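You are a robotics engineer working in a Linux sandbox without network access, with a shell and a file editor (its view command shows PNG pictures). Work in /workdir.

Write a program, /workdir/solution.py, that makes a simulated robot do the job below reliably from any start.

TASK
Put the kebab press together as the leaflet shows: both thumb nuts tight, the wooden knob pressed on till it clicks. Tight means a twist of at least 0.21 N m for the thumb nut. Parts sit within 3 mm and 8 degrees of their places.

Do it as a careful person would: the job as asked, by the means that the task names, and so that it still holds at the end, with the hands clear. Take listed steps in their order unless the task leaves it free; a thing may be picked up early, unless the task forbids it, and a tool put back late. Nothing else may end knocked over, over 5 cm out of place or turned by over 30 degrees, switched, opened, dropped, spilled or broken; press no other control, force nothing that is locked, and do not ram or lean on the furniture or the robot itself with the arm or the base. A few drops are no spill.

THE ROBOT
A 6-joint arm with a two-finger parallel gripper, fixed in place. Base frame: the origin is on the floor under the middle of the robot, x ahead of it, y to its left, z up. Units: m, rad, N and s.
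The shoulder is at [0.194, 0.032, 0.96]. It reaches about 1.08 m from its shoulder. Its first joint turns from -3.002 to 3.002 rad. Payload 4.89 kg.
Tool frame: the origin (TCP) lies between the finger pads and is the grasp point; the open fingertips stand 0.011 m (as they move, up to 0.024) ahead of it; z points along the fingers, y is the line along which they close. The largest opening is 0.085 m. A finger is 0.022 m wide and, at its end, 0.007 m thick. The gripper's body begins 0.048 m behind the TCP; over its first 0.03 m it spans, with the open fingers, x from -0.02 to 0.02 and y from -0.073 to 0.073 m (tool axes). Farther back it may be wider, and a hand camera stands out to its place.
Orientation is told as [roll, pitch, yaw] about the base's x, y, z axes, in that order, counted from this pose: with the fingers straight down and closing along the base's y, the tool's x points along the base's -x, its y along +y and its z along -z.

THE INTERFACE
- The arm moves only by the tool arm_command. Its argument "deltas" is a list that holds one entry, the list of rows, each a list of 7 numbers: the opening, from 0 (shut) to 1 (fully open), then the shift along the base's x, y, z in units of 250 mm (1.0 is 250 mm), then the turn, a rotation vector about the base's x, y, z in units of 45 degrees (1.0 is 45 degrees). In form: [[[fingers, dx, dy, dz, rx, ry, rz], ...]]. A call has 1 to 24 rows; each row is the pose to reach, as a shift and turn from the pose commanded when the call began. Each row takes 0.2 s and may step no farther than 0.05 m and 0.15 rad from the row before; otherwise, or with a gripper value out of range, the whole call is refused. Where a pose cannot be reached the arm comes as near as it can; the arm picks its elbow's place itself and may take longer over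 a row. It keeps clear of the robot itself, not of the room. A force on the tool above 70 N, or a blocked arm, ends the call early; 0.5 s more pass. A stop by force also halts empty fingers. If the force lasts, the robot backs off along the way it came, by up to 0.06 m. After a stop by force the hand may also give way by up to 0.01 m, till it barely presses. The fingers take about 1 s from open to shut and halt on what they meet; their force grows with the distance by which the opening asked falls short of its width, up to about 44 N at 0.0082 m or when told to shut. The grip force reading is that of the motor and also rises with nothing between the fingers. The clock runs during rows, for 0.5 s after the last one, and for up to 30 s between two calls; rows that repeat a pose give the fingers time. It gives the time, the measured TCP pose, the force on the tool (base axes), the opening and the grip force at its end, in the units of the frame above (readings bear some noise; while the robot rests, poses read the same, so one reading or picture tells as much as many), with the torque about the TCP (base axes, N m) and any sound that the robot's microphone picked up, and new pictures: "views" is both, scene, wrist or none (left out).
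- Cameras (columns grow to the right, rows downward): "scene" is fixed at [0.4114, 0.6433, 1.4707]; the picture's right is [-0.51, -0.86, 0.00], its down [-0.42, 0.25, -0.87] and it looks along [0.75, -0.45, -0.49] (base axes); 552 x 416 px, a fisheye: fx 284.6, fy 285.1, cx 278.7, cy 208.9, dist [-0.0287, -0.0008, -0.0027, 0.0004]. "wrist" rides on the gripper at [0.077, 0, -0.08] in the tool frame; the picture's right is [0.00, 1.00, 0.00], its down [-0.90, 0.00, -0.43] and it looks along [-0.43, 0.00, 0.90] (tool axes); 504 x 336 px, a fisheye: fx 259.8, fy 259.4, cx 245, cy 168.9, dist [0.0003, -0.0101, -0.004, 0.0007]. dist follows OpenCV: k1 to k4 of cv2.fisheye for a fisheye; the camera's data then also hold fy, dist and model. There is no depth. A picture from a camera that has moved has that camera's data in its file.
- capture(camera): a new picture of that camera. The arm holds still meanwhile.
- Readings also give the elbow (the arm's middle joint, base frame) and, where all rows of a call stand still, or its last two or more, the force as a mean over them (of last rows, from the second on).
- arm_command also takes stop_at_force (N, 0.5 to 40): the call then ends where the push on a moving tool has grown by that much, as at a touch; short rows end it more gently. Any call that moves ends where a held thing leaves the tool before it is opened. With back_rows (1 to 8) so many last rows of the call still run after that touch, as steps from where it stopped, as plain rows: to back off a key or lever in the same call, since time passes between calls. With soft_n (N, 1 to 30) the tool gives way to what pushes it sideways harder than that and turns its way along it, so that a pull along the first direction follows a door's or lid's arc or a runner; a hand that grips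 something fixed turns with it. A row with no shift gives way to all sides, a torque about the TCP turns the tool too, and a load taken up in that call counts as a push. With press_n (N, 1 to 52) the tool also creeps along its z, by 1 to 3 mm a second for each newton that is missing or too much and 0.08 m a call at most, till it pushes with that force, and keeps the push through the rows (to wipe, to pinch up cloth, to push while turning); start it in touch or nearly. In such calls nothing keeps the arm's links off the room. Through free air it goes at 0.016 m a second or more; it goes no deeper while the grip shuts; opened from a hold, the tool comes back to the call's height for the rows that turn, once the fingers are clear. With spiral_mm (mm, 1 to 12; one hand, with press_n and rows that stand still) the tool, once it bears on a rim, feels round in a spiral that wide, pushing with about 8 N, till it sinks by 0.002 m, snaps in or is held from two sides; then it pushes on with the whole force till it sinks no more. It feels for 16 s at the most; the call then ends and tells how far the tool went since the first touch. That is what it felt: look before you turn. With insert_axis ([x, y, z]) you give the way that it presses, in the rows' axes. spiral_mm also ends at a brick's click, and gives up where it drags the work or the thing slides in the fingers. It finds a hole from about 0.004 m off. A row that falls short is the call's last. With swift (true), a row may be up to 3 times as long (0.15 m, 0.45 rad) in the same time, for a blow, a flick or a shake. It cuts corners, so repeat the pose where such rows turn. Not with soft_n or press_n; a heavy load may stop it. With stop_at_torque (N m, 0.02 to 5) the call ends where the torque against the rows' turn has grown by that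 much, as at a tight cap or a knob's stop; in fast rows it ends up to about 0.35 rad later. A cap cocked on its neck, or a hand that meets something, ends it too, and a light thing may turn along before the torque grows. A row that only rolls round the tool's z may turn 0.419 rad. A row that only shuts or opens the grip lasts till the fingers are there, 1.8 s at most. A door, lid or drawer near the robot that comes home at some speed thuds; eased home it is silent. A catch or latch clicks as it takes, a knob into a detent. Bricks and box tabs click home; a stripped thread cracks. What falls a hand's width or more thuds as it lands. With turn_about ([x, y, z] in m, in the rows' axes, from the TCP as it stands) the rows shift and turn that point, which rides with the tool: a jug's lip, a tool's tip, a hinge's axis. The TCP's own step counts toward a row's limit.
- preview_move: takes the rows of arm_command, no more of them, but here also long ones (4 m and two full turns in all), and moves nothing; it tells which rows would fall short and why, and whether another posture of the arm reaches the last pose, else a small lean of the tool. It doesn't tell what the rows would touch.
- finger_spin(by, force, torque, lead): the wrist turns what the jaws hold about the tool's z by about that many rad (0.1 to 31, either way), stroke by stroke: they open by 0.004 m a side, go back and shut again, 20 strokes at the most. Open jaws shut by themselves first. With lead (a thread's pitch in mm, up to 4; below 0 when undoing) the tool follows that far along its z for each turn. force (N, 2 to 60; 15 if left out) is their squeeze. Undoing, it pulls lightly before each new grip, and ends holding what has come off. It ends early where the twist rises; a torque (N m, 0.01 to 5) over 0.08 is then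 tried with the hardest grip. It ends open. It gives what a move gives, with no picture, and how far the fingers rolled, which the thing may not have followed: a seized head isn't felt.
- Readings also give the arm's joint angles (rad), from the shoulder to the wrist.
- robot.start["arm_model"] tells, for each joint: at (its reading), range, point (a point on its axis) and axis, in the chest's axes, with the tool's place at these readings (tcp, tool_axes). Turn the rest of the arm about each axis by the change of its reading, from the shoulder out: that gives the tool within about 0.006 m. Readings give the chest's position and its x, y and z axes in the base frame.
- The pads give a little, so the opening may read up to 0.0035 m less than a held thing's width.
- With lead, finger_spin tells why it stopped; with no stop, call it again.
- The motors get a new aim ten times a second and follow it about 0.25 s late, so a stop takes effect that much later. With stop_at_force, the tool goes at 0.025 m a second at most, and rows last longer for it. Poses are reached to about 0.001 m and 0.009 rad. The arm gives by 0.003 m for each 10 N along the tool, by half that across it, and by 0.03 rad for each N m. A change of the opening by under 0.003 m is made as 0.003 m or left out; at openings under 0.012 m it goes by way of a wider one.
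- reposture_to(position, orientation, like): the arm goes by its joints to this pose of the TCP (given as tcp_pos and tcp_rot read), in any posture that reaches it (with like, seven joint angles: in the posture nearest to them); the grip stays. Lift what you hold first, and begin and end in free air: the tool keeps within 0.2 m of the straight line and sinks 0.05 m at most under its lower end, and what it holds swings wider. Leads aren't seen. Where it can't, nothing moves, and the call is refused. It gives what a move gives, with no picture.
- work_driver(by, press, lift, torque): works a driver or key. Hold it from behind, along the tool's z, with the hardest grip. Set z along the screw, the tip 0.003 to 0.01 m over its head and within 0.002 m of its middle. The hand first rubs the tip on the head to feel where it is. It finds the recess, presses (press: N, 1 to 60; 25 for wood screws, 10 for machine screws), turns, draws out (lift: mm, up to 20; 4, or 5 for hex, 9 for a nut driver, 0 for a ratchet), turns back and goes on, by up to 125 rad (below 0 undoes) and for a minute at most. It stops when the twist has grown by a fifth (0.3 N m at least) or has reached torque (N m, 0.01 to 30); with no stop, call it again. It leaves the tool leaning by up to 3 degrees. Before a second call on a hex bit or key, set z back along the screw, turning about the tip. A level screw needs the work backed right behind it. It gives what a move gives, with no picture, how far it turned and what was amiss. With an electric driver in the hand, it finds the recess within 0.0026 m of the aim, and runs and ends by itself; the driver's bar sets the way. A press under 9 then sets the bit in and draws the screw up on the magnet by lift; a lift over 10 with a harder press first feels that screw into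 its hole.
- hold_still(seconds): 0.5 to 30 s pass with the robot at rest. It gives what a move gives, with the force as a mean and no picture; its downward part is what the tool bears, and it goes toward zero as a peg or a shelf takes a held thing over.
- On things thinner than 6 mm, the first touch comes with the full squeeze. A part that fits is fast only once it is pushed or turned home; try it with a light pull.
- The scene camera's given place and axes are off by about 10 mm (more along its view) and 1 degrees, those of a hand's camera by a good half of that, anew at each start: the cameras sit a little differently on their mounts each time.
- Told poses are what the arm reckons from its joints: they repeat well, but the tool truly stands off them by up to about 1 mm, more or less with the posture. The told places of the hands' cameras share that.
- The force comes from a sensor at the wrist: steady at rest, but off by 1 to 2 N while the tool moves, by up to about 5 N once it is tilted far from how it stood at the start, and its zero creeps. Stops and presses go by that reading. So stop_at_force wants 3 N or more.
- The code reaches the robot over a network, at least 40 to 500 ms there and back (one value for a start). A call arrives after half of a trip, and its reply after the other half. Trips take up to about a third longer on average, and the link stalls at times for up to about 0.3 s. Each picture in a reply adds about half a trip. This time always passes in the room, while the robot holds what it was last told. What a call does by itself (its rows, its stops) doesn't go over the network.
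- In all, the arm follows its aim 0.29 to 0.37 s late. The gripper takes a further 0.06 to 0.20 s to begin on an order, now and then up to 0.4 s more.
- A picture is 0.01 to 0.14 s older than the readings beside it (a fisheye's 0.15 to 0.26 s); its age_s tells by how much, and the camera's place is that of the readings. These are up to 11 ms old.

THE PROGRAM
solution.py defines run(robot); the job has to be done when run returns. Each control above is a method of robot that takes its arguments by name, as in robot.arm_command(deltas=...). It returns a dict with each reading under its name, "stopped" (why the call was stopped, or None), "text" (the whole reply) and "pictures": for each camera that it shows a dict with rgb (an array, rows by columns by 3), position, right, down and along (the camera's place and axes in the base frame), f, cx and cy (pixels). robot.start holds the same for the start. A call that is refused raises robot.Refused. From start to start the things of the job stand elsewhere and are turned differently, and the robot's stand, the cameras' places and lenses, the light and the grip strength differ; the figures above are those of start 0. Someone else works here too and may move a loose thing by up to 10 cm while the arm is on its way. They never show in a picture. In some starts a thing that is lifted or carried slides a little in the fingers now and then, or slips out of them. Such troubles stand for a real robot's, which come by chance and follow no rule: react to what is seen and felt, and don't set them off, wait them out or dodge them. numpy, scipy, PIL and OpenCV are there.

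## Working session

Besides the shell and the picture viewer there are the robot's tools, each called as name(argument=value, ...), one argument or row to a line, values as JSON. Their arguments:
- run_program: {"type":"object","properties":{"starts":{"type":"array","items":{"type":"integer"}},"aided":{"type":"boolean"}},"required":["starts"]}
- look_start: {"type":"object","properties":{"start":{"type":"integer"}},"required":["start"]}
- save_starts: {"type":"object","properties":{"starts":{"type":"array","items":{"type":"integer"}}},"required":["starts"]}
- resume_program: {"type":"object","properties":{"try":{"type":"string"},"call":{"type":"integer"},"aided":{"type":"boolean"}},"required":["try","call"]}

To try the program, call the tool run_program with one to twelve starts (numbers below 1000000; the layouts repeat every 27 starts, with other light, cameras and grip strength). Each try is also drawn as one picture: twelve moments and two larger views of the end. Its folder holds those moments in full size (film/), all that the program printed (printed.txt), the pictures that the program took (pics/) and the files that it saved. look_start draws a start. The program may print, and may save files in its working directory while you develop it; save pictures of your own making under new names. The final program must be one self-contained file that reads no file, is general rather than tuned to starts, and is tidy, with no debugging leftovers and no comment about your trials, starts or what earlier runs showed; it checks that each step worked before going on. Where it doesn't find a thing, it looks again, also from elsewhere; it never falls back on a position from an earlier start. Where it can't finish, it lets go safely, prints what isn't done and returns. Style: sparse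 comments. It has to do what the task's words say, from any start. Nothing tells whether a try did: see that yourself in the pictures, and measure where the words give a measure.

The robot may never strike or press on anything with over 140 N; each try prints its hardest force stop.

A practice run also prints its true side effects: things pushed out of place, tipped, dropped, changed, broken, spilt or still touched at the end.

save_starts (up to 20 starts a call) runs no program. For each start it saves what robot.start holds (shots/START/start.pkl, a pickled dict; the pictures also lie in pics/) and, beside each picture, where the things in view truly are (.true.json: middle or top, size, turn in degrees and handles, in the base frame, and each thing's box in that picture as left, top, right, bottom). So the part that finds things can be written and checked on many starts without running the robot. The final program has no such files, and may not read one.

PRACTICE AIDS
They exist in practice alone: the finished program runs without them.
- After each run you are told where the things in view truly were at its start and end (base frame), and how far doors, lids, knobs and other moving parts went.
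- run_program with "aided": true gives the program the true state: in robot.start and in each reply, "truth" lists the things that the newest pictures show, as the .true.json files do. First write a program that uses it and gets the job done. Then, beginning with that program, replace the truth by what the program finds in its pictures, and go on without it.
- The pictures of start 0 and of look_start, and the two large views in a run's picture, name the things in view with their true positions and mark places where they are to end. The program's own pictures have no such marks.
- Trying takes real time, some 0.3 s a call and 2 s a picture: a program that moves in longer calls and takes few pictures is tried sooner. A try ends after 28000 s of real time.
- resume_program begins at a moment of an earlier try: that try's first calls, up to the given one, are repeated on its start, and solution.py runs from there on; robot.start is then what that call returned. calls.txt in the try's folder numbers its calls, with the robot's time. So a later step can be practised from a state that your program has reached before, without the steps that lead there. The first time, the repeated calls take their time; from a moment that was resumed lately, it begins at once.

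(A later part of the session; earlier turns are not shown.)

```bash
cd /workdir && cat src/h_job.py
```

```text
# ---------------------------------------------------------------- keeping track

LEAFLET_PLACE = shift([-0.075, 0.27, 0]) @ turn(X, -0.4)


class Bench(Hand):
    """Keeps track of where things are."""

    board = None

    def find_board(self):
        scene = Thing(SCENE_CAMERA, shift(np.array(self.robot.start["pictures"]["scene"]["position"]) - 0.05 * Z))
        self.things = [Thing(TABLE, shift(0.885 * Z)), scene]
        views = [View(self.robot.start["pictures"]["wrist"], self.width, self.mount)]
        sweep = [0, -1, 1, -2, 2]
        for attempt in range(12):
            at, size = blue_patch(views[-3:] if attempt < 2 else views[1:][-3:])
            if attempt and np.all(abs(size - 2 * BOARD.half[:2]) < [0.05, 0.04]):
                break
            target = at[:3, 3] if at is not None and attempt % 4 < 3 else None
            if target is None:
                target = carry(turn(Z, sweep[0]), np.array([[0.7, 0, TABLE_TOP]]))[0]
                sweep.append(sweep.pop(0))
            inward = unit((BASE - target) * [1, 1, 0])
            views.append(self.look(target, 0.1 * inward + 0.42 * Z, inward))
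        else:
            raise Trouble("the board is not in sight")
        self.board = Thing(BOARD, at)
        views[-1].balance(self.board, np.log([100, 120, 140]))
        self.reference = views[-1].reference
        self.leaflet = Thing(LEAFLET, at @ LEAFLET_PLACE)
        self.things = [Thing(TABLE, shift((TABLE_TOP - 0.1) * Z)), self.board, self.leaflet, scene]
        return views[-1]

    def snap(self):
        view = super().snap()
        if self.board:
            view.balance(self.board, self.reference)
        return view

    @property
    def scenery(self):
        """All that may hide a part."""
        return [thing for thing in self.things[2:] if thing.kind is not SCENE_CAMERA] + [self.held] * bool(self.held)

    def tour(self):
        """Pictures of the whole board."""
        at = self.board.pose
        return [self.look(at[:3, 3] + along * at[:3, 0], at[:3, :3] @ offset, at[:3, :3] @ side) for along, offset, side in (
            (-0.22, (-0.1, -0.1, 0.33), -X), (-0.25, (0.06, 0.03, 0.33), X), (0, (0, 0.06, 0.35), Y),
            (0.25, (0.1, -0.1, 0.33), X), (0.22, (-0.06, 0.03, 0.33), -X), (0, (0, -0.17, 0.3), -Y))]

    def circle(self, target, out, up, angles):
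        """Pictures of a place from several sides, counted from the robot's."""
        inward = unit((BASE - target) * [1, 1, 0])
        sides = turn(Z, np.array(angles))[:, :3, :3] @ inward
        return [self.look(target, out * side + up * Z, side) for side in sides]

    def add(self, kind, views):
        """Adds a thing of this kind if the pictures show one that is not known yet."""
        thing, score = locate(kind, views, self.board, self.scenery)
        note(self, "locate", kind.name, round(score, 2), thing and describe(self, thing))  #dbg
        if score > 0.3:
            thing.sure = score > 0.36 and thing.pose[2, 2] > 0.999 and kind is not KNOB
            self.things.append(thing)
            return thing

    def seek(self, kind, near):
        """Looks for a thing from above: round a place, then all over the board."""
        self.go(raised(self.tool, 1.02))
        for attempt in range(3):
            views = self.circle(np.r_[near[:2], BOARD_TOP], 0.1, 0.32, np.array([-1.4, 0, 1.4]) + 0.5 * attempt)
            if thing := self.add(kind, views) or self.add(kind, views + self.tour()):
                return thing
        raise Trouble(f"the {kind.name} is not in sight")

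    def study(self, part):
        """Finds a part anew from close by."""
        views = self.circle(part.middle, 0.11, 0.17 + part.kind.height / 2, (-1.2, 0.2, 1.6))
        self.things.remove(part)
        found = self.add(part.kind, views)
        if found is None:
            return self.seek(part.kind, part.middle)
        found.sure |= norm(found.middle - part.middle) < 0.06
        return found

    def calibrate(self, views):
        flat = [[thing] for thing in self.scenery if thing.kind.spots and thing.pose[2, 2] > 0.999]
        fit(views, flat + [self.press], self.scenery, [0.003, 0.003, 0, 0, 0, 0.02], (3, 2, 1.5, 1.5), mount=self.mount)
        note(self, "mount", mount_error(self))  #dbg

    def survey(self):
        """Calibrates the camera and finds everything."""
        views = [self.find_board()]
        self.things.append(Thing(AIRSPACE, self.board.pose))
        views += self.tour()
        self.things.pop()
        fit(views, [[self.board]], [], [0.02, 0.02, 0, 0, 0, 0.05], (20, 14, 10, 7, 6, 3, 3, 2, 2), mount=self.mount)
        self.leaflet.pose = self.board.pose @ LEAFLET_PLACE
        self.press = [self.add(STAND, views) or self.seek(STAND, self.board.place)]
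        missing = []
        for kind in (BAR, NOZZLE, COLLAR, NUT, NUT, KNOB, YOKE, SPACER, SPACER, PISTON, DISH, BARREL):
            if not self.add(kind, views):
                missing.append(kind)
            if kind is NOZZLE:
                self.calibrate(views)
        for kind in missing:
            self.seek(kind, self.board.place)
        for kind, riders in ((HOLDER, [NOZZLE]), (REST, [YOKE, BAR])):
            middle = np.mean([thing.middle for thing in self.things if thing.kind in riders], 0)
            rack = Thing(kind, pose(self.board.pose[:3, :3], np.r_[middle[:2], BOARD_TOP]))
            score = slide(views, [rack], self.scenery, 0.03, 0.002)
            fit(views, [[rack]], self.scenery, [0.003, 0.003, 0, 0, 0, 0.05])
            self.things.append(rack)
            note(self, kind.name, round(score, 2), (undo(self.board.pose) @ rack.pose)[:3, 3])  #dbg
        views += self.circle(self.press[0].middle, 0.15, 0.17, (-1.3, 0, 1.3))
        views += self.circle(self.press[0].middle, 0.04, 0.22, (2.5, -2.5))
        self.calibrate(views)
        note(self, "stand", describe(self, self.press[0]))  #dbg
```

```bash
cd /workdir && cat src/i_job.py src/z_dbg.py
```

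```text
# ---------------------------------------------------------------- the job

class Step:
    """Where a part goes, how high it is let go, and the things that it is threaded onto or into (mm above the board)."""

    def __init__(self, kind, side, seat, free, *guides):
        self.kind, self.x, self.seat, self.free = kind, side * POST, seat / 1000, free / 1000
        self.guides = [(guide, z / 1000) for guide, z in guides]
        self.hover = self.guides[0][1] + 0.012
        self.rises = np.linspace(0, self.hover - self.free, 4)


STEPS = [
    Step(DISH, 0, 18, 18, (STAND, 21)),
    Step(SPACER, -1, 18, 83, (STAND, 194), (STAND, 163)),
    Step(SPACER, 1, 18, 83, (STAND, 194), (STAND, 163)),
    Step(YOKE, 0, 76, 121, (STAND, 194), (STAND, 163)),
    Step(NOZZLE, 0, 60, 60, (YOKE, 88), (YOKE, 78)),
    Step(BARREL, 0, 88, 88, (NOZZLE, 100)),
    Step(PISTON, 0, 100, 100, (BARREL, 163)),
    Step(BAR, 0, 163, 163, (PISTON, 225), (STAND, 194)),
    Step(NUT, -1, 177, 191, (STAND, 194)),
    Step(NUT, 1, 177, 191, (STAND, 194)),
    Step(COLLAR, 0, 177, 177, (PISTON, 225)),
    Step(KNOB, 0, 213, 214, (PISTON, 225)),
]


class Job(Bench):
    def jitter(self, step, entry):  #dbg
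        return JITTER * turn(Z, self.random.uniform(0, 6.3))[:3, 0]  #dbg

    def station(self, step, height, guide=STAND):
        """The part's pose at a height above its seat's axis, as the guide marks that."""
        thing = next(thing for thing in self.press if thing.kind is guide)
        on_axis = carry(thing.pose, np.array([[step.x, 0, min(BOARD_TOP + height - thing.place[2], guide.height)]]))[0]
        return pose(self.press[0].pose[:3, :3], np.r_[on_axis[:2], BOARD_TOP + height])

    def confirm(self, thing, views, reach=0.003):
        """Refines where a thing stands, and tells whether the pictures show it there."""
        slide(views, [thing], self.scenery, reach, 0.001)
        fit(views, [[thing]], self.scenery, [0.002, 0.002, 0, 0, 0, 0.02])
        score = evidence(views, thing, self.scenery) or 0
        note(self, "confirm", round(score, 2), describe(self, thing))  #dbg
        return score > 0.22

    def stand_moved(self, view):
        stand = self.press[0]
        known = stand.pose
        seen = self.confirm(stand, [view], 0.005)
        found, stand.pose = stand.pose, known
        return not seen or norm(carry(found, POST * np.array([X, -X])) - carry(known, POST * np.array([X, -X])), axis=1).max() > 0.0022

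    def pick(self, part, grip, grasp):
        kind, planned = part.kind, part.pose
        self.opening = kind.size + PLAY
        self.go(grasp @ shift(-BACK * Z))
        if not self.confirm(part, [self.snap()]):
            raise Trouble(f"the {kind.name} is no longer there")
        grasp = part.pose @ undo(planned) @ grasp
        self.follow([line(self.tool, grasp @ shift(-0.7 * BACK * Z))])
        if not self.creep(grasp, 8):
            raise Trouble(f"the fingers met something on their way to the {kind.name}")
        error = (undo(self.tool) @ grasp)[:3, 3]
        self.fingers(0)
        note(self, "gripped", self.width, error * 1000, self.force)  #dbg
        if abs(self.width - kind.size) > 0.003:
            raise Trouble(f"the fingers missed the {kind.name}")
        self.things.remove(part)
        self.held, self.grip = part, shift(error * [1, 0, 1]) @ undo(grip)
        self.send(line(self.tool, raised(self.tool, self.tool[2, 3] + 0.025)))
        self.check_hold()

    def check_hold(self):
        if abs(self.width - self.held.kind.size) > 0.004:
            raise Trouble(f"the {self.held.kind.name} slipped")

    def measure_grip(self, view):
        """Measures how the part sits in the fingers, and tells whether it has slid or swung."""
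        part, expected = self.held, self.held.pose
        down = unit(np.cross(self.tool[:3, 1], np.cross(-Z, self.tool[:3, 1])))
        pads = pose(np.c_[np.cross(self.tool[:3, 1], down), self.tool[:3, 1], down],
                    self.tool[:3, 3] + (fingertip(self.width) - 0.008) * self.tool[:3, 2])
        trials = np.array([(0, y, z, 0, pitch, 0) for y, z, pitch in product(
            (-0.0006, 0, 0.0006), np.arange(-0.003, 0.016, 0.0005), np.arange(-0.2, 0.21, 0.02))])
        scores = search([view], [part], self.scenery, nudge(pads, trials))
        best = trials[np.argmax(scores * (1 - 8 * abs(trials[:, 2]) - 1.2 * abs(trials[:, 4])))]
        slid = abs(best[2]) > 0.0016 or abs(best[4]) > 0.03
        part.pose = nudge(pads, best * slid) @ expected
        fit([view], [[part]], self.scenery, [0, 0.0002, 0.002, 0, 0.01, 0.001] if slid else [0.0002, 0.0002, 0, 0, 0.002, 0.001], frame=pads)
        self.grip = undo(self.tool) @ part.pose
        note(self, "held", "SLID" * bool(slid), round(evidence([view], part, self.scenery) or 0, 2), offset(pads, expected, part.pose), describe(self, part))  #dbg
        return slid

    def facing(self, goal, rises):
        """The best of the ways round in which the held part can be brought to the goal."""
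        kind = self.held.kind
        (cost,), (best,) = self.best(kind, goal @ alike(kind), undo(self.grip)[None], rises)
        if np.isinf(cost):
            raise Trouble(f"the {kind.name} cannot be put there as it is held")
        return undo(goal) @ best

    def let_go(self, at=None):
        part, self.held = self.held, None
        self.fingers(part.kind.size + PLAY)
        part.pose = part.pose if at is None else at
        self.things.append(part)
        self.back_off()

    def free_places(self, kind, near):
        """Places on the board, within easy reach and clear of all things, best first."""
        grid = carry(self.board.pose, np.array([(x, y, BOARD.height) for x, y in product(
            np.arange(-0.36, 0.37, 0.02), np.arange(-0.1, 0.13, 0.02))]))
        room = distance(self.scenery, grid + 0.01 * Z, 0.15) - kind.half.max()
        cost = 0.08 * norm(grid - near, axis=1) - np.minimum(room, 0.07) + np.maximum(norm((grid - BASE)[:, :2], axis=1) - 0.8, 0)
        places = []
        for i in np.argsort(cost):
            if room[i] > 0.015 and all(norm(grid[i] - place) > 0.07 for place in places):
                places.append(grid[i])
        return places[:4]

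    def perches(self, part):
        """Poses in which to set a part down, upright if possible, else so that it comes to lie on its side."""
        yaws = heading(self.board.pose[:3, 0]) + np.arange(8) * np.pi / 4
        places = self.free_places(part.kind, part.middle)
        upright = [resting(part.kind, place, 0, yaw) for place in places for yaw in yaws[:1 if part.kind.round else 4]]
        return upright + [resting(part.kind, place, tilt, yaw) for tilt in (1.3, 1.57) for place in places for yaw in yaws if part.kind.round]

    def set_down(self, perch):
        part = self.held
        facing = self.facing(perch, (0, 0.02))
        self.go(shift(0.02 * Z) @ perch @ facing @ undo(self.grip))
        self.measure_grip(self.snap())
        self.creep(shift(-0.004 * Z) @ perch @ facing @ undo(self.grip), 4, 0.002)
        self.check_hold()
        part.sure = perch[2, 2] > 0.999
        self.let_go(perch)

    def move_over(self, part):
        """Puts a part nearer, or more upright, for a better grip."""
        for perch in self.perches(part):
            if plan := self.plan(part, perch, (0, 0.02)):
                note(self, "move over", perch[:3, 3], perch[2, 2], self.cost)  #dbg
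                self.pick(part, *plan)
                return self.set_down(perch)
        raise Trouble(f"there is no way to grip the {part.kind.name}")

    def thread(self, step, facing):
        """Lowers the held part onto or into its guides, and tells whether it got all the way."""
        def aim(height, guide):
            return self.station(step, height, guide) @ facing @ undo(self.grip)

        def height():
            self.check_hold()
            return (self.held.pose @ undo(facing))[2, 3] - BOARD_TOP

        for guide, entry in step.guides:
            miss = self.jitter(step, entry)  #dbg
            aim0 = aim  #dbg
            aim = lambda *a, aim0=aim0, miss=miss: shift(miss) @ aim0(*a)  #dbg
            if self.creep(aim(entry + 0.003, guide)):
                self.creep(aim(entry - 0.004, guide), step=0.002)
            aim = aim0  #dbg
            note(self, "entry", round(entry * 1000), "at", round(height() * 1000, 1), "off", (self.held.pose @ undo(facing) - self.station(step, height(), guide))[:2, 3] * 1000, brief(self))  #dbg
            if height() > entry - 0.0013:
                self.send([self.tool] * 2, press_n=6, spiral_mm=3, insert_axis=[0, 0, -1])
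                note(self, "SPIRAL", round(height() * 1000, 1), (self.held.pose @ undo(facing) - self.station(step, height(), guide))[:2, 3] * 1000, brief(self), self.reply["text"].split("\n")[-1])  #dbg
            if height() > entry - 0.0013:
                return False
        if height() < step.free + 0.008 or self.creep(aim(step.free + 0.005, STAND), step=0.005):
            self.creep(aim(step.free - 0.003 * (step.free < step.seat + 0.02), STAND), step=0.002)
        note(self, "down at", round(height() * 1000, 1), brief(self))  #dbg
        return height() < step.free + 0.003

    def insert(self, step):
        for _ in range(5):
            facing = self.facing(self.station(step, step.free), step.rises)
            hover = self.station(step, step.hover, step.guides[0][0]) @ facing
            self.go(hover @ undo(self.grip))
            view = self.snap()
            self.check_hold()
            if self.measure_grip(view):
                continue
            if self.stand_moved(view):
                self.find_press()
            elif self.thread(step, facing):
                return self.held.pose @ undo(facing)
            else:
                self.send(line(self.tool, shift((hover[2, 3] - self.held.place[2]) * Z) @ self.tool, 0.006))
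        raise Trouble(f"the {step.kind.name} does not go in")

    def inspect(self, part, step):
        """Checks that the part has come to rest on its seat."""
        seat, expected, views = self.station(step, step.seat), part.pose, [self.snap()]
        for _ in range(2):
            part.pose = expected
            if self.confirm(part, views, 0.006) and norm(part.place - seat[:3, 3]) < 0.0026:
                note(self, "seated", (undo(seat) @ part.pose)[:2, 3] * 1000, (undo(seat) @ expected)[:2, 3] * 1000)  #dbg
                part.pose = pose(part.pose[:3, :3], (part.place + expected[:3, 3]) / 2)
                return self.press.append(part)
            note(self, "DOUBT", (undo(seat) @ part.pose)[:2, 3] * 1000)  #dbg
            views = self.circle(part.middle, 0.16, 0.14, (-0.9, 0.9))
        raise Trouble(f"the {part.kind.name} is not on its seat")

    def screw(self, step):
        """Runs the held nut down its stud and tightens it."""
        nut, self.held = self.held, None
        self.things.append(nut)
        heights = np.arange(step.seat - 0.003, step.hover, 0.0005)
        for _ in range(10):
            stopped = self.call("finger_spin", by=10, force=20, torque=0.27, lead=2)["stopped"]
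            self.opening = self.width
            note(self, "spin", self.tool[2, 3], self.reply.get("fingers rolled"), brief(self))  #dbg
            nut.pose = self.station(step, step.seat)
            scores = search([self.snap()], [nut], self.scenery, shift((heights - step.seat)[:, None] * Z))
            height = heights[scores.argmax()]
            nut.pose = self.station(step, height)
            note(self, "nut at", round(height * 1000, 1), round(scores.max(), 2), describe(self, nut))  #dbg
            if stopped:
                break
            upright = turn(Z, heading(self.tool[:3, 0]) + np.pi) @ DOWN
            centred = shift(nut.place + (0.006 + fingertip(NUT.size)) * Z) @ upright
            self.follow([line(self.tool, shift(0.005 * Z) @ centred), line(shift(0.005 * Z) @ centred, centred)])
        self.back_off()
        if "torque" not in (stopped or "") or height > step.seat + 0.002:
            raise Trouble("the thumb nut does not come tight")

    def press_knob(self, step):
        """Presses the knob with the shut fingertips till it clicks."""
        top = self.station(step, step.free + KNOB.height, PISTON)
        tips = np.array([DOWN @ turn(Y, pitch) @ shift(-fingertip(0) * Z) for pitch in np.radians([0, 8, -8, 16, -16])])
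        poses = (shift(0.008 * Z) @ top @ alike(KNOB) @ tips[:, None]).reshape(-1, 4, 4)
        start = poses[self.rate(poses, 0, (0,)).argmin()]
        self.opening = 0
        self.go(start)
        self.creep(shift(-0.012 * Z) @ start, step=0.002)
        note(self, "knob touch", brief(self))  #dbg
        for _ in range(20):
            if self.clicked or self.force[2] > 55:
                break
            self.send([shift(-0.0015 * Z) @ self.tool] * 2)
        note(self, "knob", brief(self))  #dbg
        self.send(line(self.tool, shift(0.02 * Z) @ self.tool))
        self.back_off()
        if not self.clicked:
            raise Trouble("the knob does not click")

    def draw_near(self):
        """Pulls the stand by a post till the arm can stand upright over both."""
        stand = self.press[0]
        for _ in range(3):
            post = max((Thing(POLE, stand.pose @ shift(x * X)) for x in (-POST, POST)), key=lambda post: norm(post.place - BASE))
            way = (BASE - post.place) * [1, 1, 0]
            if norm(way) < 0.865:
                return
            way *= 1 - 0.857 / norm(way)
            grips, costs = holds(POLE)
            poses = post.pose @ alike(POLE) @ grips[:, None]
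            costs = costs[:, None] + self.rate(poses, POLE.size, ()) + self.rate(shift(way) @ poses, POLE.size, (), [stand])
            note(self, "drag", way, costs.min())  #dbg
            if np.isinf(costs.min()):
                return
            grasp = poses.reshape(-1, 4, 4)[costs.argmin()]
            self.opening = POLE.size + PLAY
            self.go(grasp @ shift(-BACK * Z))
            if self.creep(grasp, 8):
                self.fingers(0)
                self.creep(shift(way) @ self.tool, 35)
                note(self, "dragged", brief(self))  #dbg
                self.fingers(POLE.size + PLAY)
                stand.pose = shift(self.tool[:3, 3] * [1, 1, 0] - grasp[:3, 3] * [1, 1, 0]) @ stand.pose
            self.back_off()
            self.find_press()
            stand = self.press[0]

    def find_press(self):
        old = self.press[0]
        self.go(raised(self.tool, 1.02))
        self.things.remove(old)
        stand = self.seek(STAND, old.middle)
        if stand.pose[:3, 0] @ old.pose[:3, 0] < 0:
            stand.pose = stand.pose @ turn(Z, np.pi)
        for thing in self.press[1:]:
            thing.pose = stand.pose @ undo(old.pose) @ thing.pose
        self.press[0] = stand
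        fit(self.circle(stand.middle, 0.13, 0.19, (-1, 1)), [self.press], self.scenery, [0.003, 0.003, 0, 0, 0, 0.02])

    def recover(self, part):
        """Gets the hand empty and clear, and finds the part again."""
        if self.held and abs(self.width - part.kind.size) < 0.004:
            self.go(raised(self.tool, self.tool[2, 3] + 0.03))
            for perch in self.perches(part):
                if np.isfinite(self.best(part.kind, perch @ alike(part.kind), undo(self.grip)[None], (0, 0.02))[0]):
                    return self.set_down(perch)
        self.held = None
        self.fingers(part.kind.size + PLAY)
        self.back_off()
        if part in self.things:
            self.things.remove(part)
        self.seek(part.kind, part.middle)

    def put(self, step):
        kind = step.kind
        for _ in range(8):
            goal = self.station(step, step.free)
            part = min((thing for thing in self.things if thing.kind is kind and thing not in self.press),
                       key=lambda thing: norm(thing.place - goal[:3, 3]))
            try:
                if not part.sure:
                    part = self.study(part)
                plan = self.plan(part, goal, step.rises, upright=kind is NUT)
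                if plan is None:
                    self.move_over(part)
                    continue
                note(self, "==", kind.name, self.cost)  #dbg
                self.pick(part, *plan)
                self.clicked = False
                reached = self.insert(step)
                if kind is NUT:
                    self.screw(step)
                else:
                    self.let_go(pose(goal[:3, :3], np.r_[reached[:2, 3], BOARD_TOP + step.seat]))
                self.inspect(part, step)
                if kind is KNOB:
                    self.press_knob(step)
                return
            except Trouble as trouble:
                print(f"{trouble}; trying again")
                note(self, "TROUBLE", trouble)  #dbg
                self.recover(part)
        raise Trouble(f"the {kind.name} is not on")


def run(robot):
    robot = Recorder(robot)  #dbg
    job = Job(robot)
    try:
        job.survey()
        job.draw_near()
        for step in STEPS:
            job.put(step)
        job.go(raised(job.tool, 1.1))
    except Trouble as trouble:
        print(f"Not done: {trouble}.")
    finally:  #dbg
        robot.save()  #dbg


class Recorder:
    def __init__(self, robot):
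        self.inner, self.start, self.Refused, self.log = robot, robot.start, robot.Refused, []
        self.notes = []
        self.log.append(("start", {}, self.strip(robot.start)))

    def strip(self, reply):
        return {**reply, "pictures": {c: {k: v for k, v in p.items() if k != "rgb"} for c, p in (reply.get("pictures") or {}).items()}}

    def __getattr__(self, name):
        def call(**kw):
            try:
                reply = getattr(self.inner, name)(**kw)
            except self.Refused as e:
                self.log.append((name, kw, str(e)))
                raise
            self.log.append((name, kw, self.strip(reply)))
            return reply
        return call

    def save(self):
        import json
        if type(self.inner).__name__ != "Replay":
            with open("log.json", "w") as f:
                json.dump(self.log, f, default=lambda o: o.tolist())
            with open("notes.txt", "w") as f:
                f.write("\n".join(self.notes) + "\n")


def note(arm, *words):
    import time
    np.set_printoptions(precision=4, suppress=True, linewidth=200)
    arm.robot.notes.append(" ".join(map(str, ["[%d %.0fs]" % (len(arm.robot.log) - 1, arm.reply.get("clock", 0)), *words])))
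    if type(arm.robot.inner).__name__ == "Replay":
        print(arm.robot.notes[-1])


def brief(arm):
    r = arm.reply
    heard = [l for l in r["text"].split("\n") if "heard" in l]
    return "F%s M%s w%.4f %s %s" % (r["force"], r["moment"], r["width"], (r["stopped"] or "")[:170].replace("the force on the tool changed by as much as was asked; the commanded pose now lies on the row's line, as far along as the tool got", "touch"), " ".join(heard))


def offset(frame, A, B):
    D = undo(frame) @ B @ undo(A) @ frame
    return np.round(np.r_[D[:3, 3], Rotation.from_matrix(D[:3, :3]).as_rotvec()] * 1000, 1)


def mount_error(arm):
    return offset(arm.mount.told, arm.mount.told, arm.mount.true)


def describe(arm, thing):
    text = "%s %s t%.0f" % (thing.kind.name, np.round(thing.middle, 4), np.degrees(np.arccos(np.clip(thing.pose[2, 2], -1, 1))))
    truth = arm.reply.get("truth") or []
    same = [t for t in (truth.get("things", []) if isinstance(truth, dict) else truth) if thing.kind.name in t["name"] and "holder" not in t["name"]]
    if same:
        t = min(same, key=lambda t: norm(thing.middle - t["centre"]))
        text += " err%s tt%s" % (np.round((thing.middle - t["centre"]) * 1000, 1), t["tilt"])
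    return text


JITTER = 0
```

View /workdir/start0/pics/000_scene.png

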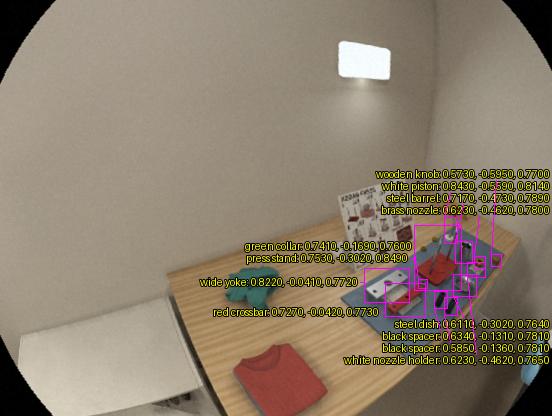

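```bash
cd /workdir && ls; ls runs 2>/dev/null | tail -30; cat dev/log.sh; cat dev/replay.py; cat dev/show.py; cat dev/ed.py; cat dev/u.py; cat dev/build.py
```

```text
dev
pics
runs
shots
solution.py
src
start0
tmp
002_start1
004_start0
005_start0
006_start0
007_start0
008_start0
009_start0
010_start0
011_start0
012_start17
012_start26
012_start9
013_start47
014_start47
015_start13
015_start28
015_start30
015_start35
015_start37
015_start39
015_start41
015_start43
016_start2
016_start5
017_start12
017_start17
017_start20
017_start3
017_start7
017_start9
#!/bin/bash
# log.sh RUN [pattern]
sed 's/np.float64//g; s/\(\.[0-9][0-9][0-9][0-9]\)[0-9]*/\1/g; s/ cpu[0-9]*//' /workdir/runs/$1/notes.txt | grep -E "${2:-.}" | cut -c1-${3:-200}
"""Offline replay of a debug run: python3 replay.py RUN  (diverges silently if the program changed)"""
from u import *
class End(BaseException): pass
def picfile(d,log,i,c='wrist'):
    n=sum(1 for _,_,r in log[:i] if not isinstance(r,str) and c in r['pictures'])
    return sorted(glob.glob(d+'/pics/*_%s.png'%c),key=lambda f:int(os.path.basename(f).split('_')[0]))[n]
class Replay:
    class Refused(Exception): pass
    def __init__(s,d,stop=None):
        s.d=d; s.log=json.load(open(d+'/log.json')); s.i=0; s.stop=stop or len(s.log)-1; s.start=s.full(0); s.warned=False
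    def full(s,i):
        r=dict(s.log[i][2]); r['pictures']={c:{**p,'rgb':cv2.imread(picfile(s.d,s.log,i,c))[...,::-1].copy()} for c,p in r['pictures'].items()}
        return r
    def __getattr__(s,name):
        def call(**kw):
            s.i+=1
            if s.i>s.stop: raise End
            n,k,r=s.log[s.i]
            if not s.warned and (n!=name or 'deltas' in k and (np.shape(k['deltas'])!=np.shape(kw['deltas']) or abs(np.array(k['deltas'])-kw['deltas']).max()>.01)):
                print('DIVERGED at',s.i); s.warned=True
            if isinstance(r,str): raise s.Refused(r)
            return s.full(s.i)
        return call
def replay(name,stop=None):
    jobs=[]; init=K.Job.__init__
    def spy(self,robot): jobs.append(self); init(self,robot)
    K.Job.__init__=spy
    try: K.run(Replay('/workdir/runs/'+name,stop))
    except End: pass
    return jobs[0]
if __name__=='__main__': replay(sys.argv[1],int(sys.argv[2]) if sys.argv[2:] else None)
"""show.py RUN call[,call..] [half] : crops of pictures with the job's model at that moment"""
from replay import *
import io,contextlib
name=sys.argv[1]; calls=[int(c) for c in sys.argv[2].split(',')]; half=int(sys.argv[3]) if sys.argv[3:] else 110
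ims=[]; labs=[]; last={}
snap=K.Arm.snap; send=K.Arm.send
def spy(self):
    v=snap(self); last['v']=v; last['i']=len(self.robot.log)-1; return v
def spy2(self,*a,**k):
    if last.get('i') in calls and last['i']==len(self.robot.log)-1:
        v=last['v']; sc=500/2/half; p=carry(v.tool,np.array([[0,0,0.035]]))[0]
        ims.append(crop(overlay(v,[],sc),v,p,half,sc)); labs.append(last['i'])
        im=overlay(v,[t for t in self.scenery if t.kind is not LEAFLET],sc); ims.append(crop(im,v,p,half,sc)); labs.append('')
    return send(self,*a,**k)
K.Arm.snap=spy; K.Arm.send=spy2
with contextlib.redirect_stdout(io.StringIO()) as f: replay(name,max(calls)+1)
print([l for l in f.getvalue().split('\n') if 'DIVERGED' in l])
grid(ims,4 if len(ims)>2 else 2,labels=labs)
def sub(p,*pairs):
    p='/workdir/src/'+p; s=open(p).read()
    for a,b in pairs:
        assert s.count(a)==1,(p,a,s.count(a))
        s=s.replace(a,b)
    open(p,'w').write(s)
def between(p,a,b,new):
    p='/workdir/src/'+p; s=open(p).read(); assert s.count(a)==1,(a,s.count(a)); i=s.index(a); j=s.index(b,i+1) if b else len(s); open(p,'w').write(s[:i]+new+s[j:])
import sys,json,glob,pickle,time,os
sys.path.insert(0,'/workdir/dev')
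import build
open('/workdir/dev/k.py','w').write(build.source(True))
from k import *
import k as K
np.set_printoptions(precision=4,suppress=True,linewidth=200)
_a=np.radians(25.5)
NOM=pose(np.array([[0,1,0],[-np.cos(_a),0,-np.sin(_a)],[-np.sin(_a),0,np.cos(_a)]]).T,[0.077,0,-0.08])
def pic(f):
    j=json.load(open(f.replace('.png','.json'))); j['rgb']=cv2.imread(f)[...,::-1].copy(); j['dist']=np.array(j['dist']); return j
def overlay(v,things,sc=3,others=None,col=(0,255,0),im=None,mask=False):
    if im is None:
        im=cv2.resize(v.rgb[...,::-1].astype(np.uint8),None,fx=sc,fy=sc,interpolation=cv2.INTER_CUBIC)
    if mask:
        m=cv2.resize(v.mask,None,fx=sc,fy=sc,interpolation=cv2.INTER_NEAREST); im[m==1]=im[m==1]//2+np.uint8([0,0,90]); im[m==0]=im[m==0]//2+np.uint8([90,0,0])
    for t in things:
        P,uv,n=v.edges(t,[o for o in (things if others is None else others) if o.kind is not BOARD])
        for p in uv: cv2.circle(im,tuple(np.rint(((p+0.5)*sc-0.5)*16).astype(int)),12 if sc>2 else 8,col,-1,cv2.LINE_AA,4)
    return im
def crop(im,v,p,half,sc):
    c=(v.pixels(np.array(p)[None])[0]*sc).astype(int); h=int(half*sc)
    im=cv2.copyMakeBorder(im,h,h,h,h,cv2.BORDER_CONSTANT); c=np.clip(c,0,[im.shape[1]-2*h,im.shape[0]-2*h])
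    return im[c[1]:c[1]+2*h,c[0]:c[0]+2*h]
def grid(ims,cols,out='/workdir/tmp/m.png',labels=None):
    h=max(i.shape[0] for i in ims); w=max(i.shape[1] for i in ims); rows=(len(ims)+cols-1)//cols
    M=np.zeros((rows*h,cols*w,3),np.uint8)
    for k,i in enumerate(ims):
        i=i.copy()
        if labels: cv2.putText(i,str(labels[k]),(3,14),cv2.FONT_HERSHEY_SIMPLEX,0.5,(0,255,255),1)
        M[k//cols*h:k//cols*h+i.shape[0],k%cols*w:k%cols*w+i.shape[1]]=i
    cv2.imwrite(out,M)
KINDS={'press stand':STAND,'steel dish':DISH,'black spacer':SPACER,'wide yoke':YOKE,'brass nozzle':NOZZLE,'steel barrel':BARREL,'white piston':PISTON,'red crossbar':BAR,'green collar':COLLAR,'thumb nut':NUT,'wooden knob':KNOB,'white nozzle holder':HOLDER}
def true_things(s):
    from truth import truth
    out=[]
    for t in truth(s):
        k=KINDS.get(t['name']) or (REST if 'rest' in t['name'] else BOARD if 'board' in t['name'] else None)
        if k is None: continue
        out.append(Thing(k,resting(k,np.array([*t['centre'][:2],t['foot_top_z'][0]]),np.radians(t['tilt']),np.radians(t['yaw']))))
    return out
SURVEYS=[d for d in sorted(glob.glob('/workdir/runs/01[235]_start*'))]
def survey(d):
    m=Mount(NOM); s=int(d.split('start')[1])
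    return s,m,[View(pic(f),.085,m) for f in sorted(glob.glob(d+'/pics/*wrist.png'))[1:][-7:]]
def full_truth(s):
    T=true_things(s)
    noz=[t for t in T if t.kind is NOZZLE][0]; yoke=[t for t in T if t.kind is YOKE][0]
    R=turn(Z,heading(yoke.pose[:3,0]))
    T=[t for t in T if t.kind not in (BOARD,HOLDER,REST)]
    b=shift([*noz.place[:2],TABLE_TOP])@R@shift([-.16,.10,0])
    return T+[Thing(HOLDER,b@shift([.16,-.1,.012])),Thing(REST,b@shift([-.26,.055,.012]))],Thing(BOARD,b)
import glob,sys,re
def source(debug=True,files=None):
    out=''
    for f in sorted(files or glob.glob('/workdir/src/*.py')):
        if not debug and f.endswith('_dbg.py'): continue
        t=open(f).read()
        if not debug: t=''.join(l for l in t.splitlines(True) if '#dbg' not in l)
        out+=t
    return out
if __name__=='__main__':
    final='final' in sys.argv
    extra=''.join(open(a).read() for a in sys.argv[1:] if a.endswith('.py'))
    open('/workdir/solution.py','w').write(source(not final)+extra)
    open('/workdir/dev/k.py','w').write(source(True))
    print('built','final' if final else 'debug',len(source(not final).splitlines()),'lines')
```

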